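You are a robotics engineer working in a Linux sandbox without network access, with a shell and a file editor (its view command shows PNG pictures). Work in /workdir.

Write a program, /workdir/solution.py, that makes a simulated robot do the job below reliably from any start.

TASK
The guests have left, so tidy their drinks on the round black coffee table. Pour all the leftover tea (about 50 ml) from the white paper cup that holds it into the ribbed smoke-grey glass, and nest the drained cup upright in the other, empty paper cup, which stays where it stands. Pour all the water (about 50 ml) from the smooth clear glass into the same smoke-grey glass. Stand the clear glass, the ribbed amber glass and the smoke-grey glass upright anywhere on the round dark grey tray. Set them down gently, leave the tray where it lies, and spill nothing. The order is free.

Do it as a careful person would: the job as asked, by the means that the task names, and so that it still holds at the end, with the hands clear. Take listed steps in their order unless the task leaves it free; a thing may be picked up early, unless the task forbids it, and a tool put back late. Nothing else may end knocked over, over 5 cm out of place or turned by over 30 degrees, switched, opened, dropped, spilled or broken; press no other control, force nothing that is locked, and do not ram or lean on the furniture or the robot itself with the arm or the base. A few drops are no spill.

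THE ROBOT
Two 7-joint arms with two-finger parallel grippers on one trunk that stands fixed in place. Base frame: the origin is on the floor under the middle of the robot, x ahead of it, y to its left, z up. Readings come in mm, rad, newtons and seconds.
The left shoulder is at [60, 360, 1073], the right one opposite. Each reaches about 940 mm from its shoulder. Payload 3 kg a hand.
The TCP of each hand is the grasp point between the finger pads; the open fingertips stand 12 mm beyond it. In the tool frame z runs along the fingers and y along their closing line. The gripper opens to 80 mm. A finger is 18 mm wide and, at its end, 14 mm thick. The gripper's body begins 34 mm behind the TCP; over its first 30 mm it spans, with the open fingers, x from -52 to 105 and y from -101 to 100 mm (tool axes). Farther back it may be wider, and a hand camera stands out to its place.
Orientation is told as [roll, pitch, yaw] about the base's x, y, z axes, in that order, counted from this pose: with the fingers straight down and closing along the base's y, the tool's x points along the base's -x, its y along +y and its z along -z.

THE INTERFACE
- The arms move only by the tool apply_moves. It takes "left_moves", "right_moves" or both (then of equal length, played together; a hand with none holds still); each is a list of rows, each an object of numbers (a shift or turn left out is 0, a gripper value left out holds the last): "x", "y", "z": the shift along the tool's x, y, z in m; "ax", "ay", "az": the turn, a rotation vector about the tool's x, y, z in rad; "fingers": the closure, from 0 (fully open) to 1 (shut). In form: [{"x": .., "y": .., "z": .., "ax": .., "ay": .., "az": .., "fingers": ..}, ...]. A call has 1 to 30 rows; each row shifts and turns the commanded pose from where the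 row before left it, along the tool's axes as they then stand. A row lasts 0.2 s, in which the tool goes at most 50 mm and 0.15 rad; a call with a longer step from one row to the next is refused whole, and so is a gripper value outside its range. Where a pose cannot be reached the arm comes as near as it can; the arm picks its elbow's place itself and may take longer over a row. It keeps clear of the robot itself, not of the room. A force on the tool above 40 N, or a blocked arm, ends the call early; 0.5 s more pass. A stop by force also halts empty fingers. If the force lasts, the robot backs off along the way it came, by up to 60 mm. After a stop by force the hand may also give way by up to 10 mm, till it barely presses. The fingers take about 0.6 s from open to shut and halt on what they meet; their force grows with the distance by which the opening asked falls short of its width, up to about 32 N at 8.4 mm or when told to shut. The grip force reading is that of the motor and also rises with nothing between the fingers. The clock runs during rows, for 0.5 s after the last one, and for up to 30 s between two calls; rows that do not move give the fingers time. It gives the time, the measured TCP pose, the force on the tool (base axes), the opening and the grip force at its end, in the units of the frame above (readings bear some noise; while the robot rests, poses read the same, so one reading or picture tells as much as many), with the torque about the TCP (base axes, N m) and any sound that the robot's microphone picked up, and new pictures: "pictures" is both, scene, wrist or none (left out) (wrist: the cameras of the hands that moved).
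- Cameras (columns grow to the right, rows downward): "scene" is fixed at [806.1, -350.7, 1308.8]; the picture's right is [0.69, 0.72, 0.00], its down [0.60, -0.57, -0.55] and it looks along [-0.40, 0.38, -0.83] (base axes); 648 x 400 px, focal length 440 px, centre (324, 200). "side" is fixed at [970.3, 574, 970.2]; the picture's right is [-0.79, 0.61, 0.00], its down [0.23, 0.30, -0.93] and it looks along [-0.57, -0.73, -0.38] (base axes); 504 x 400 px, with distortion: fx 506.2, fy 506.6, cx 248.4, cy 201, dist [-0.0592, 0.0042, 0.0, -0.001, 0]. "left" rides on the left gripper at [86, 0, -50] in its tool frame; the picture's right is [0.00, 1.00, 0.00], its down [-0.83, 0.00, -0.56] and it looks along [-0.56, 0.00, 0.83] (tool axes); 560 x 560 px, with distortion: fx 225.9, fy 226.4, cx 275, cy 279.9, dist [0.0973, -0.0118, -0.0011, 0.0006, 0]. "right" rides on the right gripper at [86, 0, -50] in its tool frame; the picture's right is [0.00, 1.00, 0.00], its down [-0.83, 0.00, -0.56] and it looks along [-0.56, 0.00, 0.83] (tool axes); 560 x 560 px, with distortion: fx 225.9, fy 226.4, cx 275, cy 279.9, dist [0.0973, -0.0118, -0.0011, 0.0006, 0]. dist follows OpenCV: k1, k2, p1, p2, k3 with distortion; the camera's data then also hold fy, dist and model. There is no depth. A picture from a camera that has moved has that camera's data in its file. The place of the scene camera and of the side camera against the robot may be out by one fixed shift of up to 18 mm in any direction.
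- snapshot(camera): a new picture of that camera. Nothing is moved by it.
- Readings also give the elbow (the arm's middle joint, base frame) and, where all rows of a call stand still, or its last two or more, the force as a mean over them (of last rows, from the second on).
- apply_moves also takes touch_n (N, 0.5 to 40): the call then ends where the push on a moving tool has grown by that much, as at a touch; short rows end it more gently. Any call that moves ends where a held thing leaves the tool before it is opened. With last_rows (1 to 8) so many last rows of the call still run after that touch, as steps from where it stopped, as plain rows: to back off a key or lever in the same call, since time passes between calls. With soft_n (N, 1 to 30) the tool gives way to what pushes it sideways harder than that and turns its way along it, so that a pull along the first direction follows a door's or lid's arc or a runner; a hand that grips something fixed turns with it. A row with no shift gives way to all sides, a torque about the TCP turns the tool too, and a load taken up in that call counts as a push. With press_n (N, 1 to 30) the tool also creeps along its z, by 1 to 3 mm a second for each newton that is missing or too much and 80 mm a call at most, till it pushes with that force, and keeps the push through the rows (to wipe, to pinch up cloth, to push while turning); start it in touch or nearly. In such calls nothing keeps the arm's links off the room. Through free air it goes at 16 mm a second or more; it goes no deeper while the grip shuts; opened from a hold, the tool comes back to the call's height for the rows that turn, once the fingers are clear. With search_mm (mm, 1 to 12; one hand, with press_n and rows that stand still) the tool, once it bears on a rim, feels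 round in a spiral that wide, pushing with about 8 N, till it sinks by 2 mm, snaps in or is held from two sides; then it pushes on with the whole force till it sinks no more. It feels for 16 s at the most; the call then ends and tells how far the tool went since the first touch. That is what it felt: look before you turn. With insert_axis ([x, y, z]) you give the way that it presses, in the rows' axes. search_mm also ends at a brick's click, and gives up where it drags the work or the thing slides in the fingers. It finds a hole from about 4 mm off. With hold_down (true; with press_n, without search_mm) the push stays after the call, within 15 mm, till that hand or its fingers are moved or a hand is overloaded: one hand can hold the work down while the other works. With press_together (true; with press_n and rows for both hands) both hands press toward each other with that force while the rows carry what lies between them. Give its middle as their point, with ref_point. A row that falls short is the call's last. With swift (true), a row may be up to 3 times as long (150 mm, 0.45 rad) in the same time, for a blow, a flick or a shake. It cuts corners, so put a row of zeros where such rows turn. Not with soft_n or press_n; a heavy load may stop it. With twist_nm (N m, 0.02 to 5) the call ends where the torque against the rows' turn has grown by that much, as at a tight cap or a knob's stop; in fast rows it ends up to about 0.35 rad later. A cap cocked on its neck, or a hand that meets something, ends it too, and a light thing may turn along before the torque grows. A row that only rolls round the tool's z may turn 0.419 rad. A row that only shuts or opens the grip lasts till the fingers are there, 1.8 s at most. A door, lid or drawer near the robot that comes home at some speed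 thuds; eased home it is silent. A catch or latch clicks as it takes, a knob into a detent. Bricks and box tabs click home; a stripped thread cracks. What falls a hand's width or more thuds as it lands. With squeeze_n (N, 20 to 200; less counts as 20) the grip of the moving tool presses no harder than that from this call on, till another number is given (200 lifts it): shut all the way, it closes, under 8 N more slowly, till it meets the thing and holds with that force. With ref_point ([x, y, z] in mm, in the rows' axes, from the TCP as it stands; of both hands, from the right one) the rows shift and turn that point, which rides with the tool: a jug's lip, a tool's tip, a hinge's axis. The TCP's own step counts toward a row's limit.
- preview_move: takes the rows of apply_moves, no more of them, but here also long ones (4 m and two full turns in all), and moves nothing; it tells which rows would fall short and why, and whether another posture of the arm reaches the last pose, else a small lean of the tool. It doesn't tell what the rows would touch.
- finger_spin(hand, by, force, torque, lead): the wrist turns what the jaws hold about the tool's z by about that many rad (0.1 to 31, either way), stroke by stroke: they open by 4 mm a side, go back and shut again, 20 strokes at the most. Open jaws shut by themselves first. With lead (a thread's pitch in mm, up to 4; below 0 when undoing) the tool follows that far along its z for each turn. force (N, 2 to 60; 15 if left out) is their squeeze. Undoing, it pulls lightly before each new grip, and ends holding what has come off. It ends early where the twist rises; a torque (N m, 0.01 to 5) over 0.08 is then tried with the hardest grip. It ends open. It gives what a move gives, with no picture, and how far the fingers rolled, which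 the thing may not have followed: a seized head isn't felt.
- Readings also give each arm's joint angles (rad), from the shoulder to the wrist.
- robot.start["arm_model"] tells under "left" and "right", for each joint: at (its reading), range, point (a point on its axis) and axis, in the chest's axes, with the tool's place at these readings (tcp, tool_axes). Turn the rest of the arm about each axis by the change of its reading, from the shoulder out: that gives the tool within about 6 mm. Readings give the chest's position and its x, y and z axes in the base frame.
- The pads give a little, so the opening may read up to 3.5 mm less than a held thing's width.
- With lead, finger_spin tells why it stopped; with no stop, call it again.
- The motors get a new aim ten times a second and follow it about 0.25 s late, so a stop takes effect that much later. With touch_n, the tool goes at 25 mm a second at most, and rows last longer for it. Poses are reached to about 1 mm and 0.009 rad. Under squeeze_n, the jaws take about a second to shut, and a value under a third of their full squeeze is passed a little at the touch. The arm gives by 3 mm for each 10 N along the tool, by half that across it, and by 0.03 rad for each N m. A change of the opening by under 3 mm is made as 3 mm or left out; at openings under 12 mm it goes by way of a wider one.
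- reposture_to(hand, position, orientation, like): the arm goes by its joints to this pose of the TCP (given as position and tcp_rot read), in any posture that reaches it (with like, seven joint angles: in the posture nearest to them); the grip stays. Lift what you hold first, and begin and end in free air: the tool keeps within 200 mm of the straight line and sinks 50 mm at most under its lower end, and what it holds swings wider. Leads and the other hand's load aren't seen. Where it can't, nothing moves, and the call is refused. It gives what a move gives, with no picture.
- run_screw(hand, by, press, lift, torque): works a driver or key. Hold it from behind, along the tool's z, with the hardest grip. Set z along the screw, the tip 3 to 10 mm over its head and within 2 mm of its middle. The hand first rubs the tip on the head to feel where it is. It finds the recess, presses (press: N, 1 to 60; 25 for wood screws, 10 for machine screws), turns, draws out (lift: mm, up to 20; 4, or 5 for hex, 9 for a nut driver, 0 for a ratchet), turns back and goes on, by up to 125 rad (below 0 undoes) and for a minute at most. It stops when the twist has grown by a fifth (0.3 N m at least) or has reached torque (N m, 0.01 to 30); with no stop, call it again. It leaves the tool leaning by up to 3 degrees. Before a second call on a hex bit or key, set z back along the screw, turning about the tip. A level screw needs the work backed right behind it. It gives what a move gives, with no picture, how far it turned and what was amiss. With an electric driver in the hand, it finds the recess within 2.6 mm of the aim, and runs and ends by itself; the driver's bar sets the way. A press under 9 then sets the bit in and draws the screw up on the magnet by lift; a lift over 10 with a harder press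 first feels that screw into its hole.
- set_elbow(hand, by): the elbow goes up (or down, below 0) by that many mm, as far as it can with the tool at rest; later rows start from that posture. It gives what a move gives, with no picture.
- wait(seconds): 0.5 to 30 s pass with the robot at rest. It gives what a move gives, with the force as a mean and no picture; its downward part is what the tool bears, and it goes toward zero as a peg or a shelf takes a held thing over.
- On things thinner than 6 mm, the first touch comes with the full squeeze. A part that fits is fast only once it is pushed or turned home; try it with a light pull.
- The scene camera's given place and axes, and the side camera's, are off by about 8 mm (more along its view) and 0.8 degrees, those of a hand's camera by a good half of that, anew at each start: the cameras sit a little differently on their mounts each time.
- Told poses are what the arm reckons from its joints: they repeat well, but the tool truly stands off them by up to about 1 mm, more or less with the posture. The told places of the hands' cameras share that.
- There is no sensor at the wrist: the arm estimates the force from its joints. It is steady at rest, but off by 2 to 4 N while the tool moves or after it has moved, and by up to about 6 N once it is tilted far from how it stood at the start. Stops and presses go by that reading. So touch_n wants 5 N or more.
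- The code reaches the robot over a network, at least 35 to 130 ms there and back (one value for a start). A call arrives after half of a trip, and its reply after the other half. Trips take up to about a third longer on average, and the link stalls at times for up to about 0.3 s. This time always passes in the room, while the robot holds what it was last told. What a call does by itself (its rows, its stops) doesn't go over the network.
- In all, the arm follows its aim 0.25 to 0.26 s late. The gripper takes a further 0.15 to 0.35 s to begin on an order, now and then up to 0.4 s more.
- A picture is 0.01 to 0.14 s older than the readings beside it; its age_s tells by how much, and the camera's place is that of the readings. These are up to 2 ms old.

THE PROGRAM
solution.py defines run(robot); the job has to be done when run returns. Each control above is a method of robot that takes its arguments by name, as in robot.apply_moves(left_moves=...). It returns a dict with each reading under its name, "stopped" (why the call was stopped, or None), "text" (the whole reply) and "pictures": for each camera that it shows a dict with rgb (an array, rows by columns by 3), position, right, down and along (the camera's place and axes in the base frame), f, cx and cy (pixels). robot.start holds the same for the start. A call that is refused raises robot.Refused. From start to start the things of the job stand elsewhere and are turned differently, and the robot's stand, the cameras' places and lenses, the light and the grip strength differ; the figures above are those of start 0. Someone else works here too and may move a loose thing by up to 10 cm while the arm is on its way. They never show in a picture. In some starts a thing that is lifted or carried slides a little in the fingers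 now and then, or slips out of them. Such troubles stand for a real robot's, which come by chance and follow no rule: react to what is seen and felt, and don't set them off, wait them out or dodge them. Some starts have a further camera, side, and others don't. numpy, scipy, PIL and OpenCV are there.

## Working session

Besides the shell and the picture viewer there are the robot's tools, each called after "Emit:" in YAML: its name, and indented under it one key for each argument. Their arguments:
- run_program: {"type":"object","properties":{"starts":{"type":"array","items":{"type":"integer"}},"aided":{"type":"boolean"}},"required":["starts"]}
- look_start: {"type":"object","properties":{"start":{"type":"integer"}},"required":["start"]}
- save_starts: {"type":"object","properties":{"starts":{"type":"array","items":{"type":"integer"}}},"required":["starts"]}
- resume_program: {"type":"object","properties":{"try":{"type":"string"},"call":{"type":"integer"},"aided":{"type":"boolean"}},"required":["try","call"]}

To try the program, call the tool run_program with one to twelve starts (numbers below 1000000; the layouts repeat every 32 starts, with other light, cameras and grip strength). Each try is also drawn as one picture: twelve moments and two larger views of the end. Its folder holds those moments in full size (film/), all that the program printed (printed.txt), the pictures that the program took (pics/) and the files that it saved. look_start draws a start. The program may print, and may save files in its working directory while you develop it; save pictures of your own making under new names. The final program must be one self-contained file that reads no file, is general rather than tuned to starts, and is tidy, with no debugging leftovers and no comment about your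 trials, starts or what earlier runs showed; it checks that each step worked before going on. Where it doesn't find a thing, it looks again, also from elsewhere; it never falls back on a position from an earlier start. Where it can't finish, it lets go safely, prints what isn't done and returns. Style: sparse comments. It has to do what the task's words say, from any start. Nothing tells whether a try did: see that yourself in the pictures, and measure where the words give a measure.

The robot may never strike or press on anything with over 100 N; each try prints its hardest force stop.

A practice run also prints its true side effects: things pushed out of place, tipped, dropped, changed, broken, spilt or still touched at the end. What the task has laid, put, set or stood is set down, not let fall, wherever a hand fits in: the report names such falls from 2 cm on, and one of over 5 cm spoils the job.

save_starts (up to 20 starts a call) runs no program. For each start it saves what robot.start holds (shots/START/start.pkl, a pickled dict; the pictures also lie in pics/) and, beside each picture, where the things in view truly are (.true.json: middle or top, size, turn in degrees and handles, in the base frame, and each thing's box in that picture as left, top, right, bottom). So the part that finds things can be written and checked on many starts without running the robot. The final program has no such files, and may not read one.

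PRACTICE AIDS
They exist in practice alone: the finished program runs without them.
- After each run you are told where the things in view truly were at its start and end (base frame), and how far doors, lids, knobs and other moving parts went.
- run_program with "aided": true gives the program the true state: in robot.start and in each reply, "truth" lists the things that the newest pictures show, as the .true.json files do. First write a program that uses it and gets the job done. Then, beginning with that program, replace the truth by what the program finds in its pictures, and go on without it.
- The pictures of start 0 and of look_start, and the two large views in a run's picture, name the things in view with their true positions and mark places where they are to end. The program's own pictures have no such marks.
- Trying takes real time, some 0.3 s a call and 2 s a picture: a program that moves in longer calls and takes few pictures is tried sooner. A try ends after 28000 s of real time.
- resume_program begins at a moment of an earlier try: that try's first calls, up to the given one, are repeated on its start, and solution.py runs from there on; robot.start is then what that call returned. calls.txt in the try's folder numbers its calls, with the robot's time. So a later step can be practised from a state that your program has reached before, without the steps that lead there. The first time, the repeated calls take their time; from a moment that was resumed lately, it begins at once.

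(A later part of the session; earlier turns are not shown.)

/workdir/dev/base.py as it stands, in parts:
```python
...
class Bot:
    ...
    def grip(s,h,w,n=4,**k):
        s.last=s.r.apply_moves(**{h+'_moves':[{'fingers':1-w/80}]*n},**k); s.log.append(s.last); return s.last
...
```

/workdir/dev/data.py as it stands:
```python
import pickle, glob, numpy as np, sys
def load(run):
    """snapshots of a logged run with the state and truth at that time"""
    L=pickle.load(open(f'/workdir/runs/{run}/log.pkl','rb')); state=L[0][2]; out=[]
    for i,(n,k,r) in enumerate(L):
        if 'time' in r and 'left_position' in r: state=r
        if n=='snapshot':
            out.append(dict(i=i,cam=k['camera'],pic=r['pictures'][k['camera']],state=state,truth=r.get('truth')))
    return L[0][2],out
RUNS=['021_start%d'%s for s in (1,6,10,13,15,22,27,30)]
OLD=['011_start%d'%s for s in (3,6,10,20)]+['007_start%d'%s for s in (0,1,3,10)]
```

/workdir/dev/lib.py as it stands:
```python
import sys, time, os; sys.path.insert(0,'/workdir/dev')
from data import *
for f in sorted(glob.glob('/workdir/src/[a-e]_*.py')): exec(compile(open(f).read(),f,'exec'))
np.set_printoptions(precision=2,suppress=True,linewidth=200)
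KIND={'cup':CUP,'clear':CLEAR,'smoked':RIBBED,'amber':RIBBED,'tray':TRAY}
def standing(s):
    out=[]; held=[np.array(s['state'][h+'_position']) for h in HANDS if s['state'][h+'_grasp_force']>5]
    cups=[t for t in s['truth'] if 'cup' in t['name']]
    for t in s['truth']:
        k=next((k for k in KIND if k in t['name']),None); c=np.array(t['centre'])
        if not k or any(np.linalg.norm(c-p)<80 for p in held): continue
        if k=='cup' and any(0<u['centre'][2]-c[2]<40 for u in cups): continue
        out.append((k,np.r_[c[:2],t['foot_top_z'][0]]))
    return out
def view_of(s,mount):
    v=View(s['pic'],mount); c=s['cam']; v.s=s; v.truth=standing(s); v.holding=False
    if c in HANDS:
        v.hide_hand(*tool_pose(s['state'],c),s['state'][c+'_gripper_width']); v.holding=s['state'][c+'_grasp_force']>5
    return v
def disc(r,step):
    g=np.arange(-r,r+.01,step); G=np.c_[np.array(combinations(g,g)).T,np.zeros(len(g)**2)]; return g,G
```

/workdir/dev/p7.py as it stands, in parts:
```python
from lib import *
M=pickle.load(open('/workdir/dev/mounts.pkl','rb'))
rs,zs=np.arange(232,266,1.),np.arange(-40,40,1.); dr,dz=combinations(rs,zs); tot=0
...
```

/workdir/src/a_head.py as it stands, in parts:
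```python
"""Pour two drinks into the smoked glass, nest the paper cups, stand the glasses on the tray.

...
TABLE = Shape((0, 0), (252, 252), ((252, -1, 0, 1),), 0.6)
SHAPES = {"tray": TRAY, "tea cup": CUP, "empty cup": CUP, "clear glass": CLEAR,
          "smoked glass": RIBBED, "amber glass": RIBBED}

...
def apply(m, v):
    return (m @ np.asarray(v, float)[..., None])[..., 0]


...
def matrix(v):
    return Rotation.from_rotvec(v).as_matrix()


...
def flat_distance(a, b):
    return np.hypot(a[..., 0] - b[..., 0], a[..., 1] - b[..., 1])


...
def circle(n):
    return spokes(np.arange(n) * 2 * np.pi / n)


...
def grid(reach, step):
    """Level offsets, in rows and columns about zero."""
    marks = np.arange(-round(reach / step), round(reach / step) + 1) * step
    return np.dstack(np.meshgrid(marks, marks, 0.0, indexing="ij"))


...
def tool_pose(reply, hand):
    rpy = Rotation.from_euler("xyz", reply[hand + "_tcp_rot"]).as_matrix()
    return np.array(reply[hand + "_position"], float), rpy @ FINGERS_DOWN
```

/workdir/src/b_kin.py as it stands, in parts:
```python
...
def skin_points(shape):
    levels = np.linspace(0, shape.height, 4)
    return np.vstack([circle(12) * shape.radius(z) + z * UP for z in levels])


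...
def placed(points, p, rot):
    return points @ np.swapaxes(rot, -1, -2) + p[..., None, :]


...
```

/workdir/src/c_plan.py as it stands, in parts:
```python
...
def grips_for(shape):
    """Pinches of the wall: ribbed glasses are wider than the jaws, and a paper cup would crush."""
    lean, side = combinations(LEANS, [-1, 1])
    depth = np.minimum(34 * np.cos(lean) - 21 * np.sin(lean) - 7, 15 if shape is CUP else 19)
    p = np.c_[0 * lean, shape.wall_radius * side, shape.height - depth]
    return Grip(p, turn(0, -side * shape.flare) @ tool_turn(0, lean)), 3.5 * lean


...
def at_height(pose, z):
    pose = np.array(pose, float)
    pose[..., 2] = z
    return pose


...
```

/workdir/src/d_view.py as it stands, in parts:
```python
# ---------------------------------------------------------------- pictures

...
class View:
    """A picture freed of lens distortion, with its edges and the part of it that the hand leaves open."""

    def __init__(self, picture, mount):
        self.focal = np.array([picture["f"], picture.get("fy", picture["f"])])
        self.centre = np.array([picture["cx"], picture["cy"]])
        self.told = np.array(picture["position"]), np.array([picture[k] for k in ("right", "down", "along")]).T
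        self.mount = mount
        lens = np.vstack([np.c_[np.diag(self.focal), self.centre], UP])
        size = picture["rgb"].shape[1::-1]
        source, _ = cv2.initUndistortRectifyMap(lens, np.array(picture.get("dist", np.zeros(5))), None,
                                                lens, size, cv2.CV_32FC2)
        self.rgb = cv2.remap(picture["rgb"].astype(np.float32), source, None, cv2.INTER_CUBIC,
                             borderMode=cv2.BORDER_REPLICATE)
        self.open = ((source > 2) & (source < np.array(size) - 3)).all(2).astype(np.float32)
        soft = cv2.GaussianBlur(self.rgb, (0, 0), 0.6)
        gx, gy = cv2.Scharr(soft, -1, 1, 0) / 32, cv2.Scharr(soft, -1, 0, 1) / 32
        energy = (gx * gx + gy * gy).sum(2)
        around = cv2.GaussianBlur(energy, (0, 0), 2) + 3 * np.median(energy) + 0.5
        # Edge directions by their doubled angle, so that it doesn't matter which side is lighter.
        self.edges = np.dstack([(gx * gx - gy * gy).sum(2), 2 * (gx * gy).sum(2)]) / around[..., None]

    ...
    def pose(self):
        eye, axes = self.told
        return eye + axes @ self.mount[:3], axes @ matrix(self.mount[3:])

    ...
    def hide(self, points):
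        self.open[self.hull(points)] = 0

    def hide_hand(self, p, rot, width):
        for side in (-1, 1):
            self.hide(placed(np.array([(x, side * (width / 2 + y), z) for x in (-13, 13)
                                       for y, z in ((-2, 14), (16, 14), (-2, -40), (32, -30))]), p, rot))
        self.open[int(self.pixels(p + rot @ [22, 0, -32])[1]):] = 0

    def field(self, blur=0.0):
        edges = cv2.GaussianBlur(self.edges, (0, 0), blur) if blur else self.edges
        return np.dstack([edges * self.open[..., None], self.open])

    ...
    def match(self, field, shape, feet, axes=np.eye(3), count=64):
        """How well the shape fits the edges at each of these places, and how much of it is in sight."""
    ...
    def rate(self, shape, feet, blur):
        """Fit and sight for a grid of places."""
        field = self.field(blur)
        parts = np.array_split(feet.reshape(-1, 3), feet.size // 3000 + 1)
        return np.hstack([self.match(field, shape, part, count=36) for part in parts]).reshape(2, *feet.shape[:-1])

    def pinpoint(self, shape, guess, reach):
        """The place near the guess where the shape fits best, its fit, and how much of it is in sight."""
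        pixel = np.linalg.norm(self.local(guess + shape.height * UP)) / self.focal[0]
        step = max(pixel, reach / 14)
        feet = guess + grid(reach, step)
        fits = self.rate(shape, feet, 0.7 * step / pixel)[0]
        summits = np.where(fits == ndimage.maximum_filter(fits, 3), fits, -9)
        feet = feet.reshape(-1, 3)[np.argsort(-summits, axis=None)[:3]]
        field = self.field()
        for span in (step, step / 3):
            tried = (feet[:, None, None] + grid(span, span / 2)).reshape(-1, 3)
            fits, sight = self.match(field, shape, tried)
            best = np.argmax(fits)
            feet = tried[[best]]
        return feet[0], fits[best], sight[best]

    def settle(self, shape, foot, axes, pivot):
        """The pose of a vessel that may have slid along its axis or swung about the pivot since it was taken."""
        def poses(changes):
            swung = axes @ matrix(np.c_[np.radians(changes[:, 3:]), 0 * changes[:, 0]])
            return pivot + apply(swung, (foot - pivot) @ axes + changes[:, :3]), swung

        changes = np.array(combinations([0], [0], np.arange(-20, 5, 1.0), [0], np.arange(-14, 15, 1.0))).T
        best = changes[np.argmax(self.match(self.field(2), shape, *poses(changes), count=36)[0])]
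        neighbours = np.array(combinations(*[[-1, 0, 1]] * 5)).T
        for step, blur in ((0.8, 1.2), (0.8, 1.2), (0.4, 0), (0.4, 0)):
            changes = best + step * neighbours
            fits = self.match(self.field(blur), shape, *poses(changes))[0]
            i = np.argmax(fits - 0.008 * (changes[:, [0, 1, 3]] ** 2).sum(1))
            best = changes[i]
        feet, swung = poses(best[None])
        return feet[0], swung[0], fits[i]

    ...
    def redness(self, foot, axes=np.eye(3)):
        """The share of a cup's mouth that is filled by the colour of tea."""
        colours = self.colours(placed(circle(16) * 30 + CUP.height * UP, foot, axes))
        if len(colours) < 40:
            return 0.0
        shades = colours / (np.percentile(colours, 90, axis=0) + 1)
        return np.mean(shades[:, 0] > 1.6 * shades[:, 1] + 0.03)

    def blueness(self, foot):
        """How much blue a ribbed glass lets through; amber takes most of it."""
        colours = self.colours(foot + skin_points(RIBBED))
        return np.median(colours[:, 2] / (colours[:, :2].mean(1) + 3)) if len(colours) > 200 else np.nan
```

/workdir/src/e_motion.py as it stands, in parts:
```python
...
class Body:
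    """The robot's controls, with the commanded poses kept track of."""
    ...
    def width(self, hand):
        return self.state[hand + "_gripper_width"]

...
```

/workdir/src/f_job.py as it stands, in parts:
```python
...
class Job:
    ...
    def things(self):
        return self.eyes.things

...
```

View /workdir/dev/m.png

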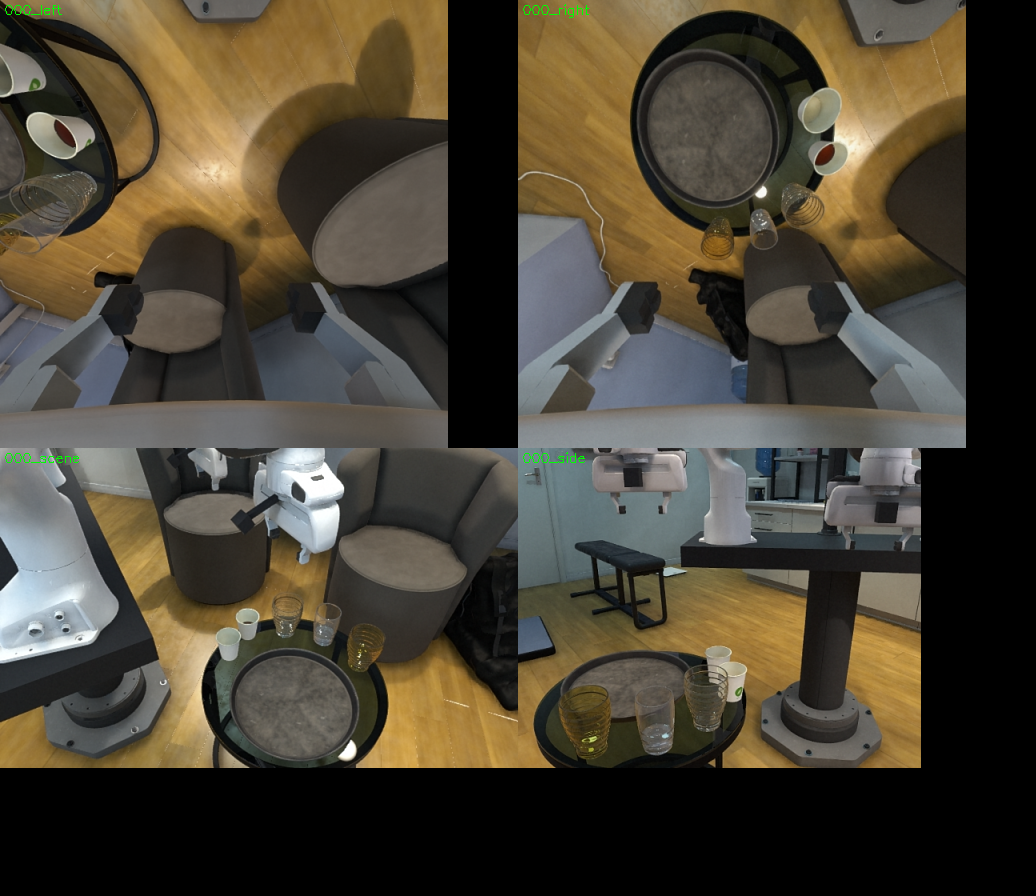

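```bash
cd /workdir && cat > src/d_weyes.py <<'E'
# ---------------------------------------------------------------- keeping track of things

CUPS = ("tea cup", "empty cup")
RIBBED_GLASSES = ("smoked glass", "amber glass")
MOUNT_SPREAD = np.array([5, 5, 5, 0.008, 0.008, 0.008])
TEA_SHARE = 0.06


def vote(views, shape, feet, tolerance):
    """The fit of a shape at a grid of places, over views that may be off by some cells."""
    fits, sight = np.stack([view.rate(shape, feet, 1.0) for view in views], 1)
    fits = ndimage.maximum_filter(fits, (1, tolerance, tolerance))
    return ndimage.gaussian_filter(fits.sum(0) / np.maximum((sight > 0.3).sum(0), 0.7 * len(views)), tolerance / 5)


def free_of(things, shape, feet):
    """Where a vessel of this shape could stand beside the things."""
    free = np.ones(feet.shape[:-1], bool)
    for name, foot in things.items():
        if name != "tray":
            free &= flat_distance(feet, foot) > 0.85 * (SHAPES[name].rim + shape.rim)
    return free


def grounded(things, feet):
    """The places at the height of what they stand on."""
    on_tray = "tray" in things and flat_distance(feet, things["tray"]) < TRAY_INNER
    return at_height(feet, TABLE_Z + TRAY_FLOOR * on_tray)


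class Eyes:
    """Knows where the things stand, and works out from its sightings how the hands' cameras truly sit."""

    def __init__(self, body):
        self.body = body
        self.mounts = np.zeros((2, 6))
        self.table = None
        self.things = {}
        self.stays = []
        self.stay_of = {}
        self.sightings = []

    def view(self, camera, picture=None):
        picture = picture or self.body.picture(camera)
        if camera not in HANDS:
            return View(camera, picture, np.zeros(6))
        view = View(camera, picture, self.mounts[HANDS.index(camera)])
        view.hide_hand(*self.body.pose(camera), self.body.width(camera))
        return view

    def find_table(self, views):
        """Take the likeliest place in front of the robot; True where it is beyond doubt."""
        feet = TABLE_Z * UP + grid(910, 7)[160:]
        votes = vote(views, TABLE, feet, 5)
        self.table = feet.reshape(-1, 3)[np.argmax(votes)]
        return votes.max() > 1.4 * votes[flat_distance(feet, self.table) > 80].max()

    # -- calibration: each stay of a thing at one place ties the views of it together

    def new_stay(self, shape, foot):
        self.stays.append(foot + shape.height * UP)
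        return len(self.stays) - 1

    def record(self, view, shape, stay, foot):
        self.sightings.append((HANDS.index(view.camera), stay, *view.told, view.local(foot + shape.height * UP)))

    def adjust(self):
        if not self.sightings:
            return
        hand, stay, eye, axes, seen = map(np.array, zip(*self.sightings))
        rims = np.array(self.stays)
        spread = np.hypot(0.8, seen[:, 2:] / 400)

        def misfits(x):
            mounts = x[:12].reshape(2, 6) * MOUNT_SPREAD
            moved = rims + np.c_[x[12:].reshape(-1, 2), 0 * rims[:, 0]]
            local = apply(axes.transpose(0, 2, 1), moved[stay] - eye) - mounts[hand, :3]
            local = apply(matrix(-mounts[:, 3:])[hand], local)
            off = (local[:, :2] / local[:, 2:] * seen[:, 2:] - seen[:, :2]) / spread
            return np.r_[off.ravel(), x[:12], x[12:] / 50]

        x = least_squares(misfits, np.r_[(self.mounts / MOUNT_SPREAD).ravel(), np.zeros(2 * len(rims))],
                          loss="soft_l1", ftol=1e-4, max_nfev=30).x
        self.mounts[:] = x[:12].reshape(2, 6) * MOUNT_SPREAD
        self.stays = list(rims + np.c_[x[12:].reshape(-1, 2), 0 * rims[:, 0]])

    def foot_of(self, shape, stay):
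        return self.stays[stay] - shape.height * UP

    # -- finding everything anew

    def find(self, views, shape, feet, count, others):
        """The stays of up to so many things of one shape."""
        coarse = shape in (TRAY, CUP)
        votes = np.stack([vote(views, shape, level, 5 if coarse else 3) for level in feet])
        votes[~free_of(others, shape, feet)] = 0
        stays = []
        for _ in range(count):
            guess = feet.reshape(-1, 3)[np.argmax(votes)]
            votes[flat_distance(feet, guess) < 1.7 * shape.rim] = 0
            looks = [(view, *view.pinpoint(shape, guess, 18 if coarse else 10)) for view in views]
            looks = [(view, foot) for view, foot, fit, sight in looks if fit > shape.least_fit and sight > 0.4]
            if len(looks) >= 2:
                stays.append(self.new_stay(shape, guess))
                for view, foot in looks:
                    self.record(view, shape, stays[-1], foot)
        self.adjust()
        return stays

    def find_all(self, views):
        """Find and name the things in several views of the table; True where none is missing."""
        before, self.things, self.stay_of = self.things, {}, {}
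        self.name(("tray",), self.find(views, TRAY, (self.table + grid(180, 4))[None], 1, {}))
        feet = grounded(self.things, self.table + grid(TABLE.rim + 10, 4))
        cups = self.find(views, CUP, np.stack([feet, feet + NEST_RISE * UP]), 2, {})
        self.name_cups(views, cups, before)
        ribbed = self.find(views, RIBBED, feet[None], 2, self.things)
        self.name_ribbed(views, ribbed)
        self.name(("clear glass",), self.find(views, CLEAR, feet[None], 1, self.things))
        self.things = {name: self.foot_of(SHAPES[name], stay) for name, stay in self.stay_of.items()}
        return len(self.things) == len(SHAPES)

    def name(self, names, stays):
        for name, stay in zip(names, stays):
            self.things[name], self.stay_of[name] = self.foot_of(SHAPES[name], stay), stay

    def name_cups(self, views, stays, before):
        """The tea cup is the nested one, or shows tea, or is not where the empty one stood."""
        feet = [self.foot_of(CUP, stay) for stay in stays]
        for stay, foot in zip(stays, feet):
            if foot[2] > TABLE_Z + NEST_RISE / 2:
                return self.name(CUPS, (stay, self.new_stay(CUP, foot - NEST_RISE * UP)))
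        tea = [max(view.redness(foot) for view in views) > TEA_SHARE for foot in feet]
        if sum(tea) != 1 and "empty cup" in before:
            tea = [flat_distance(foot, before["empty cup"]) > 20 for foot in feet]
        if len(set(tea)) == len(tea):
            self.name([CUPS[not has_tea] for has_tea in tea], stays)

    def name_ribbed(self, views, stays):
        blue = [np.nanmean([view.blueness(self.foot_of(RIBBED, stay)) for view in views]) for stay in stays]
        parting = np.mean(blue) if len(blue) == 2 else 0.52
        self.name([RIBBED_GLASSES[int(b < parting)] for b in blue], stays)

    # -- following the things from view to view

    def expect(self, name, foot):
        self.name((name,), (self.new_stay(SHAPES[name], foot),))

    def seek(self, view, name):
        """Look for a thing that has left its place."""
        shape, others = SHAPES[name], {k: v for k, v in self.things.items() if k != name}
        feet = grounded(others, self.things[name] + grid(120, 3))
        fits = view.rate(shape, feet, 1.2)[0] * (shape is TRAY or free_of(others, shape, feet))
        return view.pinpoint(shape, feet.reshape(-1, 3)[np.argmax(fits)], 6)

    def inspect(self, view, skipped=None):
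        """Renew the places of the things that the view shows; returns their names."""
        eye, seen = view.pose[0], {}
        for name in sorted(set(self.things) - {skipped},
                           key=lambda n: (n == "tray", flat_distance(self.things[n], eye) - self.things[n][2] / 5)):
            shape, foot = SHAPES[name], self.things[name]
            if view.match(view.field(), shape, foot[None])[1][0] > 0.35:
                found, fit, sight = view.pinpoint(shape, foot, 16)
                sure = fit > shape.least_fit and sight > 0.35
                if not sure and sight > 0.6:
                    found, fit, sight = self.seek(view, name)
                    sure = fit > 1.25 * shape.least_fit and sight > 0.6
                if sure:
                    seen[name] = foot = found
            view.hide(foot + skin_points(shape))
        for name, foot in seen.items():
            if flat_distance(foot, self.things[name]) > 3 + np.linalg.norm(foot - eye) / 80:
                self.expect(name, foot)
            self.record(view, SHAPES[name], self.stay_of[name], foot)
        rays = {name: view.local(foot + SHAPES[name].height * UP) for name, foot in seen.items()}
        self.adjust()
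        for name, stay in self.stay_of.items():
            self.things[name] = self.foot_of(SHAPES[name], stay)
        self.rays = rays
        return set(seen)
E
python3 - <<'E'
s=open('/workdir/src/d_view.py').read()
s=s.replace('''    def __init__(self, picture, mount):
''','''    def __init__(self, camera, picture, mount):
        self.camera = camera
''')
open('/workdir/src/d_view.py','w').write(s)
s=open('/workdir/dev/lib.py').read()
s=s.replace("View(s['pic'],mount)","View(s['cam'],s['pic'],mount)")
open('/workdir/dev/lib.py','w').write(s)
E
cat > dev/rep.py <<'E'
# replay a logged aided run through Eyes
from lib import *
M=pickle.load(open('/workdir/dev/mounts.pkl','rb'))
class Rb: pass
def names(s):
    out={}; cups=[]
    for t in s['truth']:
        n=t['name'].replace('used ','').replace('round ',''); c=np.r_[t['centre'][:2],t['foot_top_z'][0]]
        if 'cup' in n: cups.append(c)
        elif n in SHAPES: out[n]=c
    return out,cups
def errs(E,s,only=None):
    T,cups=names(s); o={}
    for n,f in E.things.items():
        if only is not None and n not in only: continue
        if n in T: o[n]=flat_distance(f,T[n])
        elif 'cup' in n and cups: o[n]=min(np.linalg.norm((f-c)*[1,1,.1]) for c in cups)
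    return o
def fmt(o): return ' '.join('%s %.1f'%(n[:3],e) for n,e in o.items())
verbose=os.environ.get('V')
for run in sys.argv[1:]:
    st,S=load(run); r=Rb(); r.start=st; B=Body(r); E=Eyes(B)
    ok=E.find_table([E.view(c,p) for c,p in st['pictures'].items()])
    # group surveys: consecutive wrist shots with open fingers followed by a scene shot
    ends=[j for j,s in enumerate(S) if s['cam']=='scene']; member={}
    for j in ends:
        k=j-1
        while k>=0 and j-k<=4 and S[k]['cam']==S[j-1]['cam'] and S[k]['state'][S[k]['cam']+'_position'][2]>660 and S[k]['i']>S[k+1]['i']-5: member[k]=j; k-=1
    views=[]; held=None; close=[]; prev=None
    for j,s in enumerate(S):
        B.state=s['state']; t0=time.time()
        if s['cam']=='scene':
            if views:
                ok=E.find_all(views); h=HANDS.index(views[0].camera)
                print(run,s['i'],'SURVEY',len(views),ok,fmt(errs(E,s)),'mount',(E.mounts[h]-M[run,HANDS[h]])*[1,1,1,57,57,57],'%.1fs'%(time.time()-t0),'tea' if 'tea cup' in E.things and max(v.redness(E.things['tea cup']) for v in views)>TEA_SHARE else '')
            views=[]; continue
        v=E.view(s['cam'],s['pic'])
        if j in member: views.append(v); continue
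        cam=s['cam']; p,R=tool_pose(s['state'],cam); holding=s['state'][cam+'_grasp_force']>5
        if holding:
            if not held:
                p0,R0=tool_pose(prev['state'],cam); held=min((n for n in E.things if n!='tray'),key=lambda n:flat_distance(E.things[n],p0))
                G,_=grips_for(SHAPES[held]); grip=G[min(range(6),key=lambda i:abs((R0@G.rot[i].T)[2,2]-1)*1e4+flat_distance(p0-R0@G.rot[i].T@G.p[i],E.things[held]))]
            A=R@grip.rot.T; foot=p-A@grip.p; v.hide(placed(skin_points(SHAPES[held])*[1.1,1.1,1],foot,A))
        elif held:
            foot=p-R@grip.rot.T@grip.p
            E.expect(held,at_height(foot,TABLE_Z+(NEST_RISE if held=='tea cup' else 4))); held=None
        old=dict(E.things); seen=E.inspect(v,held); e=errs(E,s,seen); prev=s
        near=min((n for n in E.things if n not in('tray',held)),key=lambda n:flat_distance(E.things[n],p)-E.things[n][2]/5)
        ray=''
        if near in seen:
            eye,ax=v.pose; d=ax@E.rays[near]; f=eye+d*(E.things[near][2]+SHAPES[near].height-eye[2])/d[2]; keep=E.things[near]; E.things[near]=f-SHAPES[near].height*UP; ray=errs(E,s,[near]).get(near,-1); E.things[near]=keep
            if not held and p[2]<570: close.append((e.get(near,-1),ray))
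        jump={n:flat_distance(old[n],E.things[n]) for n in seen if flat_distance(old[n],E.things[n])>5}
        if verbose or jump or max(e.values(),default=0)>4 or (near not in seen and not held): print('  ',s['i'],'z%.0f'%p[2],'held',held,'near',near,near in seen,'|',fmt(e),'| jump',fmt(jump),'%.1fs'%(time.time()-t0))
    print('  close (stay; ray)',np.array(close).T.round(1).tolist())
E
cd dev; export OMP_NUM_THREADS=1; (python3 rep.py 021_start1 021_start6 021_start10 021_start13 > o1.txt 2>&1 &  python3 rep.py 021_start15 021_start22 021_start27 021_start30 > o2.txt 2>&1; wait); cat o1.txt o2.txt
```

```text
021_start1 10 SURVEY 4 True tra 1.1 emp 1.3 tea 2.0 amb 1.8 smo 1.9 cle 0.9 mount [-0.47 -0.13 -2.76 -0.1   0.08 -0.08] 3.9s tea
   34 z573 held None near tea cup True | emp 0.8 tea 1.1 smo 14.3 | jump smo 15.4 0.2s
   40 z643 held tea cup near empty cup False | tra 0.5 smo 1.9 | jump smo 12.8 0.2s
   91 z616 held None near clear glass True | tra 0.4 smo 0.1 cle 1.4 | jump cle 5.6 0.2s
021_start1 102 SURVEY 4 True tra 2.4 tea 3.8 emp 3.4 amb 2.3 smo 2.1 cle 1.1 mount [ 1.06 -0.22  4.15 -0.26 -0.15 -0.29] 4.3s 
021_start1 133 SURVEY 4 True tra 0.2 tea 0.6 emp 0.6 smo 0.7 amb 1.8 cle 0.4 mount [-0.94  0.71 -0.99  0.08  0.1  -0.04] 3.8s 
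  close (stay; ray) [[1.1, 0.6], [1.3, 0.7]]
021_start6 10 SURVEY 4 True tra 1.9 emp 2.1 tea 2.5 smo 2.1 amb 0.5 cle 0.7 mount [ 0.75  0.55 -2.19  0.16  0.04  0.21] 4.0s tea
021_start6 71 SURVEY 4 True tra 1.6 tea 1.4 emp 1.7 amb 2.2 smo 1.9 cle 0.2 mount [ 0.8   0.83  0.02  0.09 -0.01 -0.21] 4.1s 
021_start6 133 SURVEY 4 True tra 1.1 tea 1.4 emp 1.4 smo 1.8 amb 2.1 cle 1.0 mount [ 1.2   0.98 -0.16  0.12 -0.02  0.1 ] 4.1s 
  close (stay; ray) [[1.3, 1.4], [1.4, 1.5]]
021_start10 10 SURVEY 4 True tra 1.3 emp 4.1 tea 3.5 amb 3.8 smo 2.9 cle 2.6 mount [ 1.75 -0.2   5.82 -0.02 -0.16  0.16] 4.2s tea
021_start10 39 SURVEY 4 True tra 2.1 emp 0.4 tea 1.1 amb 2.1 smo 2.0 cle 1.8 mount [-1.09  0.9   1.47  0.04  0.01 -0.14] 4.0s tea
021_start10 133 SURVEY 4 False tra 0.7 tea 184.6 emp 184.5 smo 1.0 amb 1.5 mount [-0.17  0.98  0.14  0.14 -0.08  0.06] 4.0s 
  close (stay; ray) [[1.4], [1.4]]
021_start13 10 SURVEY 4 True tra 1.3 emp 3.0 tea 3.5 smo 4.5 amb 5.7 cle 3.8 mount [ 1.74  0.48 -6.33  0.08 -0.14 -0.3 ] 3.9s tea
   28 z616 held None near smoked glass True | tra 0.3 emp 1.0 smo 4.4 amb 4.1 | jump smo 6.5 0.2s
   91 z613 held None near clear glass True | tra 1.4 smo 0.1 amb 1.7 cle 2.6 | jump cle 5.7 0.3s
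021_start13 120 SURVEY 4 True tra 1.0 tea 1.2 emp 0.7 smo 0.6 amb 2.0 cle 1.9 mount [ 0.91  1.34 -0.54  0.08 -0.14 -0.03] 3.9s 
  close (stay; ray) [[0.8], [2.0]]
021_start15 10 SURVEY 4 True tra 1.3 emp 1.3 tea 2.0 amb 0.4 smo 0.5 cle 1.2 mount [ 0.13  0.2  -0.79 -0.07  0.02 -0.04] 4.0s tea
021_start15 122 SURVEY 4 True tra 0.7 tea 1.4 emp 1.5 smo 1.2 amb 0.9 cle 1.4 mount [ 0.2   0.15 -0.43 -0.05 -0.02 -0.03] 4.2s 
  close (stay; ray) [[0.9], [0.6]]
021_start22 10 SURVEY 4 True tra 3.5 tea 2.7 emp 1.9 smo 2.4 amb 1.5 cle 1.3 mount [ 0.36  0.27  1.28 -0.09  0.1   0.25] 3.8s tea
021_start22 102 SURVEY 4 True tra 3.1 tea 3.2 emp 3.1 amb 2.3 smo 0.3 cle 0.3 mount [-1.23 -0.49  3.27 -0.09  0.09 -0.09] 4.0s 
021_start22 131 SURVEY 4 True tra 0.9 tea 1.2 emp 1.2 smo 1.0 amb 0.8 cle 1.2 mount [-1.33  1.09  0.4   0.06  0.26  0.08] 4.2s 
  close (stay; ray) [[1.3], [1.2]]
021_start27 10 SURVEY 4 True tra 2.2 emp 4.3 tea 4.0 smo 2.4 amb 2.1 cle 1.8 mount [-2.16 -1.35  6.08 -0.25  0.29 -0.1 ] 4.2s tea
021_start27 102 SURVEY 4 True tra 1.0 tea 0.5 emp 0.5 amb 1.4 smo 0.1 cle 0.4 mount [ 1.05  0.4  -0.45  0.06 -0.17 -0.18] 3.9s 
021_start27 133 SURVEY 4 True tra 0.7 tea 1.1 emp 1.1 amb 0.4 smo 0.6 cle 0.7 mount [-0.03 -0.25 -0.2  -0.07 -0.04  0.02] 4.0s 
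  close (stay; ray) [[0.6], [0.2]]
021_start30 10 SURVEY 4 True tra 3.7 tea 2.8 emp 2.9 smo 1.4 amb 1.2 cle 1.4 mount [ 2.56 -0.45  0.78 -0.2  -0.44 -0.07] 4.0s tea
021_start30 39 SURVEY 4 True tra 1.6 emp 2.1 tea 2.1 smo 1.3 amb 2.4 cle 1.4 mount [ 0.49  1.47  3.23  0.2  -0.06  0.18] 4.1s tea
   78 z571 held None near clear glass True | tra 0.3 amb 7.9 cle 0.2 | jump amb 8.2 0.2s
   84 z678 held clear glass near smoked glass True | tra 0.3 smo 1.1 amb 1.4 | jump amb 8.4 0.2s
   101 z614 held None near clear glass True | tra 0.1 smo 0.9 amb 0.8 cle 1.0 | jump cle 9.9 0.3s
021_start30 133 SURVEY 4 True tra 1.5 tea 2.0 emp 2.1 smo 0.5 amb 1.0 cle 0.9 mount [ 0.92 -0.01 -0.09 -0.09 -0.23  0.05] 4.1s 
  close (stay; ray) [[0.7], [0.7]]
```

```bash
cd /workdir && python3 - <<'E'
s=open('src/d_view.py').read()
a=s.index("        field = self.field()\n        for span in"); b=s.index("    def settle(")
s=s[:a]+'''        field = self.field()
        for span in (step, step / 2, step / 4):
            # A wide ring tells its distance by its size as well.
            depths = np.array([-3, 0, 3] if shape.flat else [0]) * span
            ray = (guess - self.pose[0]) / np.linalg.norm(guess - self.pose[0])
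            tried = (feet[:, None, None] + depths[:, None, None] * ray + grid(span, span).reshape(-1, 3)).reshape(-1, 3)
            fits, sight = self.match(field, shape, tried)
            best = np.argmax(fits)
            feet = tried[[best]]
        return feet[0], fits[best], sight[best]

'''+s[b:]
s+='''
    def whiteness(self, foot):
        """How light a cup's place is against the rest of the picture, in the colour that wood and tea lack."""
        colours = self.colours(foot + skin_points(CUP))
        return np.percentile(colours[:, 2], 60) / np.median(self.rgb[self.open > 0][:, 2]) if len(colours) > 40 else 0
'''
open('src/d_view.py','w').write(s)
s=open('src/d_weyes.py').read()
s=s.replace("*view.told, view.local(foot + shape.height * UP)))","*view.told,\n                               view.local(foot + shape.height * UP), shape.flat))")
s=s.replace("hand, stay, eye, axes, seen = map","hand, stay, eye, axes, seen, sized = map")
s=s.replace("return np.r_[off.ravel(), x[:12], x[12:] / 50]","return np.r_[off.ravel(), (local - seen)[sized, 2] / 1.5, x[:12], x[12:] / 50]")
open('src/d_weyes.py','w').write(s)
E
cat > dev/p9.py <<'E'
from lib import *
M=pickle.load(open('/workdir/dev/mounts.pkl','rb'))
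for run in RUNS:
    st,S=load(run)
    for SS in (S[:4],S[-5:-1]):
        V=[view_of(s,M[run,s['cam']]) for s in SS]; out=[]
        for k,f in V[0].truth:
            if k not in('cup','clear'): continue
            f=at_height(f,425 if f[2]<427 or k=='cup' else 429)
            W=[]
            for v in V:
                c=v.colours(f+skin_points(CUP)); t=v.colours(dict(v.truth)['tray']+circle(12)*140)
                W.append(np.percentile(c[:,2],60)/np.median(t[:,2]) if len(c)>40 else 0)
            fits=[np.array([v.pinpoint(CUP,f+h*UP,8)[1] for v in V]) for h in (0,NEST_RISE)]
            print(run[4:],k,np.array([v.whiteness(f) for v in V]),np.array(W),*fits)
E
cd dev; OMP_NUM_THREADS=1 python3 p9.py
```

```text
start1 cup [2.29 2.02 2.03 2.41] [1.83 1.49 1.55 1.92] [1.57 1.67 1.28 1.66] [0.69 0.85 0.14 0.25]
start1 cup [2.35 2.31 2.   2.38] [1.87 1.71 1.52 1.9 ] [1.73 1.94 1.58 1.81] [0.57 0.8  0.23 0.16]
start1 clear [1.23 1.55 1.25 1.37] [0.98 1.15 0.95 1.09] [0.85 1.   0.91 0.92] [1.16 0.94 0.89 0.85]
start1 cup [2.19 2.13 1.65 2.31] [1.97 1.82 1.45 1.9 ] [1.07 1.   1.09 1.15] [1.35 1.54 1.3  1.58]
start1 clear [1.51 1.61 1.56 1.44] [1.36 1.37 1.37 1.19] [0.75 0.23 0.55 0.73] [0.72 0.04 0.51 1.08]
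start6 cup [2.23 2.3  2.15 1.87] [1.72 1.92 1.75 1.43] [1.34 1.7  1.72 2.33] [0.99 0.56 0.21 0.65]
start6 cup [2.09 2.38 2.14 1.73] [1.61 1.99 1.75 1.32] [1.79 1.62 2.06 2.44] [0.97 0.55 0.41 0.87]
start6 clear [1.53 1.5  1.41 1.39] [1.18 1.26 1.15 1.06] [0.6  0.51 0.51 0.42] [0.78 0.59 0.66 0.66]
start6 cup [2.05 2.49 2.11 1.66] [1.84 2.31 1.95 1.39] [1.26 1.05 1.19 0.96] [1.31 1.38 1.57 2.47]
start6 clear [1.46 1.48 1.36 1.55] [1.31 1.38 1.26 1.3 ] [0.85 0.62 0.44 0.47] [0.81 0.78 0.56 0.65]
start10 cup [2.54 2.68 2.62 2.45] [2.1  2.22 2.13 2.09] [1.82 0.96 1.87 1.78] [0.6  0.49 0.33 0.56]
start10 cup [2.52 2.54 2.6  2.77] [2.09 2.11 2.11 2.36] [1.92 1.99 1.89 1.93] [0.52 0.24 0.39 0.83]
start10 clear [1.68 1.49 1.66 1.67] [1.39 1.23 1.35 1.42] [0.59 1.   0.71 0.62] [0.56 0.72 0.63 0.72]
start10 cup [0.   0.   2.76 2.79] [0.   0.   2.34 2.48] [0.49 0.   1.34 1.3 ] [0.15 0.   0.92 1.66]
start10 clear [1.23 1.45 1.24 1.22] [1.06 1.34 1.05 1.09] [0.73 0.73 0.53 0.93] [1.23 0.27 0.8  0.97]
start13 cup [2.49 2.22 2.4  2.69] [1.68 1.7  1.85 1.88] [1.93 1.67 1.75 1.75] [0.82 0.34 0.87 0.91]
start13 cup [2.73 2.04 2.56 2.69] [1.85 1.56 1.97 1.89] [2.24 1.57 1.93 1.98] [0.96 0.89 0.85 0.77]
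start13 clear [1.62 1.41 1.45 1.48] [1.1  1.09 1.12 1.04] [0.74 0.59 0.41 1.11] [0.7  0.98 0.45 0.63]
start13 cup [2.7  2.03 2.63 2.6 ] [1.99 1.64 2.16 2.07] [1.06 1.2  1.09 1.23] [1.83 1.28 1.55 1.61]
start13 clear [1.61 1.42 1.51 1.43] [1.19 1.15 1.24 1.13] [0.69 0.78 0.38 0.2 ] [0.76 0.59 0.67 0.22]
start15 cup [2.34 2.14 2.16 2.53] [1.83 1.61 1.69 1.99] [1.59 1.65 1.35 1.71] [0.67 0.81 0.24 0.23]
start15 cup [2.32 2.22 2.08 2.4 ] [1.81 1.67 1.63 1.88] [1.65 1.92 1.61 1.75] [0.51 0.79 0.23 0.15]
start15 clear [1.28 1.51 1.33 1.47] [1.   1.13 1.04 1.15] [0.93 1.01 0.97 0.89] [1.16 0.9  1.16 0.78]
start15 cup [2.19 2.07 1.77 2.48] [1.9  1.83 1.59 2.01] [1.02 1.04 1.14 1.24] [1.28 1.47 1.33 1.51]
start15 clear [1.61 1.63 1.57 1.56] [1.39 1.44 1.41 1.26] [0.67 0.41 0.37 0.53] [0.65 0.42 0.53 0.88]
start22 cup [2.38 2.56 2.02 1.83] [1.81 2.07 1.66 1.42] [1.43 1.99 1.98 2.17] [1.05 0.6  0.34 0.6 ]
start22 cup [2.3  2.59 2.14 1.8 ] [1.75 2.09 1.76 1.39] [1.95 2.03 2.19 2.57] [0.98 0.7  0.46 0.76]
start22 clear [1.65 1.66 1.52 1.53] [1.26 1.34 1.25 1.19] [0.91 0.64 0.71 0.83] [1.03 0.57 0.67 0.91]
start22 cup [2.23 2.61 2.14 1.64] [1.84 2.2  1.87 1.37] [1.27 1.17 1.06 0.92] [1.48 1.72 1.68 2.56]
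start22 clear [1.64 1.37 1.57 1.63] [1.35 1.16 1.38 1.35] [0.86 0.85 0.52 0.51] [0.89 1.48 0.62 0.67]
start27 cup [1.99 2.08 2.21 1.98] [1.6  1.76 1.76 1.48] [1.74 1.51 1.98 2.63] [1.14 0.49 0.27 0.7 ]
start27 cup [1.9  2.17 2.11 1.88] [1.53 1.84 1.68 1.41] [1.98 1.9  2.29 2.62] [0.98 0.59 0.56 0.85]
start27 clear [1.37 1.4  1.34 1.34] [1.1  1.19 1.07 1.01] [0.82 0.47 0.64 0.52] [0.75 0.73 0.82 0.87]
start27 cup [1.92 2.27 2.1  1.88] [1.73 2.02 2.22 1.73] [1.33 1.07 1.28 1.17] [1.56 1.53 1.78 2.51]
start27 clear [1.31 1.27 1.38 1.4 ] [1.18 1.13 1.47 1.29] [0.9  0.76 0.53 0.51] [0.96 1.58 0.83 0.53]
start30 cup [2.13 2.29 2.01 2.02] [1.85 2.04 1.69 1.63] [1.88 2.01 2.2  1.78] [0.5  0.18 0.28 0.82]
start30 cup [1.92 2.19 2.   1.79] [1.67 1.95 1.68 1.44] [2.02 2.25 2.25 1.77] [0.96 0.28 0.42 0.87]
start30 clear [1.47 1.53 1.48 1.48] [1.28 1.36 1.24 1.19] [0.76 0.65 0.62 0.51] [0.85 0.68 0.76 0.8 ]
start30 cup [1.92 2.27 1.81 1.78] [1.8  2.3  1.75 1.53] [1.27 0.43 1.38 1.04] [1.4  0.   1.71 1.56]
start30 clear [1.36 1.4  1.43 1.49] [1.27 1.41 1.38 1.28] [0.99 0.79 0.5  0.57] [0.87 0.82 0.86 0.88]
```

```bash
cd /workdir && python3 - <<'E'
s=open('src/d_view.py').read()
s=s[:s.index("\n    def whiteness")]
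open('src/d_view.py','w').write(s)
s=open('src/d_weyes.py').read()
a=s.index("    def find(self"); b=s.index("    def name(self")
s=s[:a]+'''    def find(self, views, shape, feet, count=1, weights=1.0):
        """The stays of up to so many things of one shape, among grids of places."""
        votes = np.stack([vote(views, shape, level, 5 if shape.flat else 3) for level in feet]) * weights
        votes[~free_of(self.things, shape, feet)] = 0
        stays = []
        for _ in range(count):
            guess = feet.reshape(-1, 3)[np.argmax(votes)]
            votes[flat_distance(feet, guess) < 1.7 * shape.rim] = 0
            looks = [(view, *view.pinpoint(shape, guess, 20 if shape.flat else 10)) for view in views]
            looks = [(view, foot) for view, foot, fit, sight in looks if fit > shape.least_fit and sight > 0.4]
            if len(looks) >= 2:
                stays.append(self.new_stay(shape, guess))
                for view, foot in looks:
                    self.record(view, shape, stays[-1], foot)
        self.adjust()
        return stays

    def find_all(self, views):
        """Find and name the things in several views, each before those that it could be taken for."""
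        before, self.things, self.stay_of = self.things, {}, {}
        for stay in self.find(views, TABLE, (self.table + grid(80, 4))[None]):
            self.table = self.foot_of(TABLE, stay)
        self.name(["tray"], self.find(views, TRAY, (self.table + grid(180, 4))[None]))
        feet = grounded(self.things, self.table + grid(TABLE.rim, 4))
        self.name_ribbed(views, self.find(views, RIBBED, feet[None], 2))
        self.name(["clear glass"], self.find(views, CLEAR, feet[None]))
        # A nested pair shows both rims, so the upper one gets the benefit of the doubt.
        cups = self.find(views, CUP, np.stack([feet, feet + NEST_RISE * UP]), 2, np.array([1, 1.25])[:, None, None])
        self.name_cups(views, cups, before)
        self.renew()
        return len(self.things) == len(SHAPES)

    def renew(self):
        self.things = {name: self.foot_of(SHAPES[name], stay) for name, stay in self.stay_of.items()}

'''+s[b:]
a=s.index("        feet = [self.foot_of(CUP"); b=s.index("        tea = [max(")
s=s[:a]+'''        if stays and is_raised(self.foot_of(CUP, stays[0])):
            lower = self.new_stay(CUP, self.foot_of(CUP, stays[0]) - NEST_RISE * UP)
            return self.name(CUPS, [stays[0], lower])
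        stays = [stay for stay in stays if not is_raised(self.foot_of(CUP, stay))]
        feet = [self.foot_of(CUP, stay) for stay in stays]
'''+s[b:]
s=s.replace('''class Eyes:''','''def is_raised(foot):
    return foot[2] > TABLE_Z + NEST_RISE / 2


class Eyes:''')
a=s.index("    def inspect(")
s=s[:a]+'''    def inspect(self, view, wanted=None, skipped=None):
        """Renew the places of the things that the view shows; True where the wanted one is among them."""
        eye, seen = view.pose[0], set()
        for name in sorted(set(self.things) - {skipped},
                           key=lambda n: (n == "tray", flat_distance(self.things[n], eye) - self.things[n][2] / 5)):
            shape, foot = SHAPES[name], self.things[name]
            way = eye - foot - shape.height * UP
            distance = np.linalg.norm(way)
            if view.match(view.field(), shape, foot[None])[1][0] > 0.35 and (name == wanted or way[2] > 0.3 * distance):
                found, fit, sight = view.pinpoint(shape, foot, 16)
                if fit < shape.least_fit and (sight > 0.6 or name == wanted):
                    found, fit, sight = self.seek(view, name)
                off = flat_distance(found, foot)
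                moved = off > 5 + distance / 80
                doubt = 1.3 if moved and (name != wanted or off > 25) else 1.0
                if fit > doubt * shape.least_fit and sight > 0.35 * doubt ** 2:
                    if moved:
                        self.expect(name, at_height(found, foot[2]) if shape.flat else found)
                    self.record(view, shape, self.stay_of[name], found)
                    seen.add(name)
            view.hide(self.things[name] + skin_points(shape))
        self.adjust()
        self.renew()
        self.seen = seen
        return wanted in seen
'''
open('src/d_weyes.py','w').write(s)
s=open('dev/rep.py').read()
a=s.index("        old=dict(E.things)"); b=s.index("        jump=")
s=s[:a]+'''        near=min((n for n in E.things if n not in('tray',held)),key=lambda n:flat_distance(E.things[n],p)-E.things[n][2]/5)
        if held: near={'tea cup':'smoked glass' if s['i']<tpour else 'empty cup','clear glass':'smoked glass'}.get(held) if flat_distance(foot,E.things[held])>20 and abs(foot[2]-OVER_ALL)<5 else None
        if held and A[2,2]<0: tpour=s['i']
        if not held: tpour=1e9
        old=dict(E.things); E.inspect(v,near,held); seen=E.seen; e=errs(E,s,seen); prev=s
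        if near and (held or p[2]-E.things[near][2]-SHAPES[near].height<40): close.append('%s%s %.1f'%(near[:3],'*'*bool(held),e.get(near,-1)))
'''+s[b:]
s=s.replace("(near not in seen and not held)","(near and near not in seen)").replace("np.array(close).T.round(1).tolist()","*close")
open('dev/rep.py','w').write(s)
E
cd dev; export OMP_NUM_THREADS=1; (python3 rep.py 021_start1 021_start6 021_start10 021_start13 > o1.txt 2>&1 &  python3 rep.py 021_start15 021_start22 021_start27 021_start30 > o2.txt 2>&1; wait); cat o1.txt o2.txt
```

```text
021_start1 10 SURVEY 4 True tra 0.2 amb 1.0 smo 0.9 cle 0.6 emp 0.7 tea 0.5 mount [-1.22 -0.    0.02 -0.04  0.15 -0.05] 3.9s tea
   91 z616 held None near clear glass True | tra 0.2 smo 0.3 cle 1.0 | jump cle 5.9 0.2s
021_start1 102 SURVEY 4 True tra 2.5 amb 1.6 smo 2.0 cle 1.1 tea 3.2 emp 3.2 mount [ 1.07  0.02  2.77 -0.18 -0.14 -0.31] 4.2s 
021_start1 133 SURVEY 4 True tra 0.1 smo 0.6 amb 1.6 cle 0.6 tea 0.6 emp 0.6 mount [-0.59  0.6  -0.4   0.08  0.07 -0.04] 3.9s 
  close (stay; ray) smo 1.0 tea 0.3 smo* 0.4 smo* 0.4 emp* 0.3 emp* 0.3 emp* 0.3 cle 0.3 smo* 0.3 smo* 0.3 smo* 0.2 smo* 0.2 amb 1.4
021_start6 10 SURVEY 4 True tra 1.1 smo 0.3 amb 1.7 cle 1.2 emp 0.6 tea 0.7 mount [-0.13  0.87  0.12  0.19  0.06  0.26] 4.3s tea
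021_start6 71 SURVEY 4 True tra 2.0 amb 2.4 smo 1.4 cle 0.7 tea 1.5 emp 1.5 mount [-0.42  0.29 -0.39 -0.07  0.19 -0.17] 3.7s 
   94 z679 held clear glass near smoked glass False | tra 1.7 amb 1.7 | jump  0.2s
021_start6 133 SURVEY 4 True tra 1.2 smo 1.7 amb 2.0 cle 1.0 tea 1.3 emp 1.3 mount [0.94 0.99 0.07 0.13 0.01 0.1 ] 3.9s 
  close (stay; ray) smo 0.7 tea 1.0 smo* 2.3 smo* 2.4 emp* 1.0 emp* 1.0 emp* 1.0 cle 1.3 smo* 1.5 smo* 1.6 smo* 1.4 smo* -1.0 amb 1.8
021_start10 10 SURVEY 4 True tra 0.5 smo 1.6 amb 0.5 cle 1.4 emp 1.8 tea 1.8 mount [ 0.82 -0.41  0.72 -0.05 -0.18  0.16] 3.9s tea
021_start10 39 SURVEY 4 True tra 1.4 amb 1.8 smo 1.8 cle 1.4 emp 0.5 tea 1.6 mount [-0.6   0.66  0.83  0.02 -0.04 -0.16] 3.8s tea
   93 z679 held clear glass near smoked glass False | tra 1.2 amb 1.2 | jump  0.4s
   95 z679 held clear glass near smoked glass False | tra 1.0 emp 2.0 tea 0.2 | jump  0.2s
021_start10 133 SURVEY 4 True tra 0.7 smo 1.0 amb 1.5 cle 1.0 tea 2.5 emp 2.0 mount [-0.39  0.67  0.48  0.07 -0.05  0.07] 3.9s 
  close (stay; ray) smo 1.0 tea 1.3 smo* 1.6 smo* 1.6 emp* 0.5 emp* 0.6 emp* 0.6 cle 0.7 smo* 1.4 smo* 1.3 smo* -1.0 smo* -1.0 amb 1.1
021_start13 10 SURVEY 4 True tra 2.1 smo 0.2 amb 1.6 cle 0.4 emp 2.8 tea 1.6 mount [-0.09  0.98  0.84 -0.02  0.07 -0.48] 4.0s tea
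021_start13 120 SURVEY 4 True tra 1.2 smo 1.0 amb 1.2 cle 1.9 tea 2.0 emp 1.4 mount [ 0.44  0.82  0.82 -0.01 -0.04 -0.1 ] 4.0s 
  close (stay; ray) smo 1.3 tea 1.2 smo* 0.7 smo* 0.7 emp* 1.7 emp* 1.8 emp* 1.8 cle 1.4 smo* 0.7 smo* 0.8 smo* 0.8 smo* 0.9 amb 1.0
021_start15 10 SURVEY 4 True tra 0.7 amb 0.3 smo 0.0 cle 1.1 emp 0.6 tea 0.2 mount [ 1.17  0.54 -0.92  0.01 -0.14  0.11] 3.9s tea
   82 z679 held clear glass near smoked glass False | tra 0.7 amb 0.6 | jump  0.2s
021_start15 122 SURVEY 4 False tra 0.4 smo 1.3 amb 1.0 cle 323.7 mount [ 0.57  0.19 -0.24 -0.05 -0.09 -0.05] 4.1s 
  close (stay; ray) smo 0.4 tea 0.8 smo* 0.8 smo* 0.9 emp* 0.9 emp* 0.8 emp* 0.8 cle 1.3 smo* 1.0 smo* 1.0 smo* -1.0 smo* 0.9 amb 0.5
021_start22 10 SURVEY 4 True tra 1.2 smo 2.5 amb 1.3 cle 1.3 emp 1.7 tea 2.4 mount [-0.26  0.86  1.04  0.01  0.14  0.29] 4.1s tea
   50 z643 held tea cup near empty cup False | tra 1.2 smo 1.5 amb 2.3 cle 1.6 | jump  0.2s
021_start22 102 SURVEY 4 True tra 1.2 amb 1.6 smo 1.7 cle 1.0 tea 1.7 emp 1.7 mount [ 0.02 -2.05  0.39 -0.26 -0.15 -0.18] 3.9s 
021_start22 131 SURVEY 4 True tra 1.0 smo 1.0 amb 0.7 cle 1.2 tea 1.1 emp 1.1 mount [-1.27  0.99  0.54  0.05  0.26  0.08] 3.9s 
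  close (stay; ray) smo 1.9 tea 1.3 smo* 1.5 smo* 1.5 emp* -1.0 emp* 0.9 emp* 0.9 cle 1.5 smo* 1.3 smo* 1.2 smo* 1.2 smo* 1.1 amb 1.5
021_start27 10 SURVEY 4 True tra 0.9 smo 0.2 amb 0.9 cle 0.6 emp 1.7 tea 0.9 mount [-1.43 -0.1  -0.09 -0.06  0.16 -0.11] 3.8s tea
   84 z679 held clear glass near smoked glass False | tra 0.8 amb 0.2 | jump  0.3s
021_start27 102 SURVEY 4 False tra 0.6 amb 1.7 smo 0.8 cle 310.2 mount [ 0.93  3.83 -0.69  0.51 -0.23 -0.4 ] 3.7s 
021_start27 133 SURVEY 4 True tra 0.9 amb 0.6 smo 0.8 cle 0.8 tea 1.2 emp 1.2 mount [-0.02 -0.01 -0.32 -0.05 -0.06  0.02] 4.1s 
  close (stay; ray) smo 0.6 tea 0.7 smo* 0.7 smo* 0.7 emp* 1.1 emp* 1.1 emp* 1.1 cle 0.7 smo* 0.2 smo* 0.2 smo* 0.3 smo* -1.0 amb 1.3
021_start30 10 SURVEY 4 True tra 2.3 smo 1.4 amb 1.8 cle 1.4 emp 2.4 tea 2.1 mount [ 1.24 -0.74  0.61 -0.23 -0.28 -0.12] 3.8s tea
021_start30 39 SURVEY 4 True tra 0.7 smo 1.1 amb 0.7 cle 0.5 tea 1.0 emp 0.7 mount [ 0.98  1.81 -0.19  0.21 -0.16  0.14] 4.0s tea
   101 z614 held None near clear glass True | tra 0.1 smo 1.0 amb 0.5 cle 1.0 | jump cle 9.9 0.3s
021_start30 133 SURVEY 4 True tra 1.7 smo 0.8 amb 1.1 cle 1.1 tea 2.5 emp 2.5 mount [ 0.84 -0.16  0.27 -0.14 -0.25  0.05] 4.2s 
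  close (stay; ray) smo 1.9 tea 0.6 smo* 1.3 smo* 1.4 emp* 0.3 emp* 0.2 emp* 0.2 cle 0.3 smo* 1.3 smo* 1.4 smo* 1.3 smo* 1.1 amb 0.2
```

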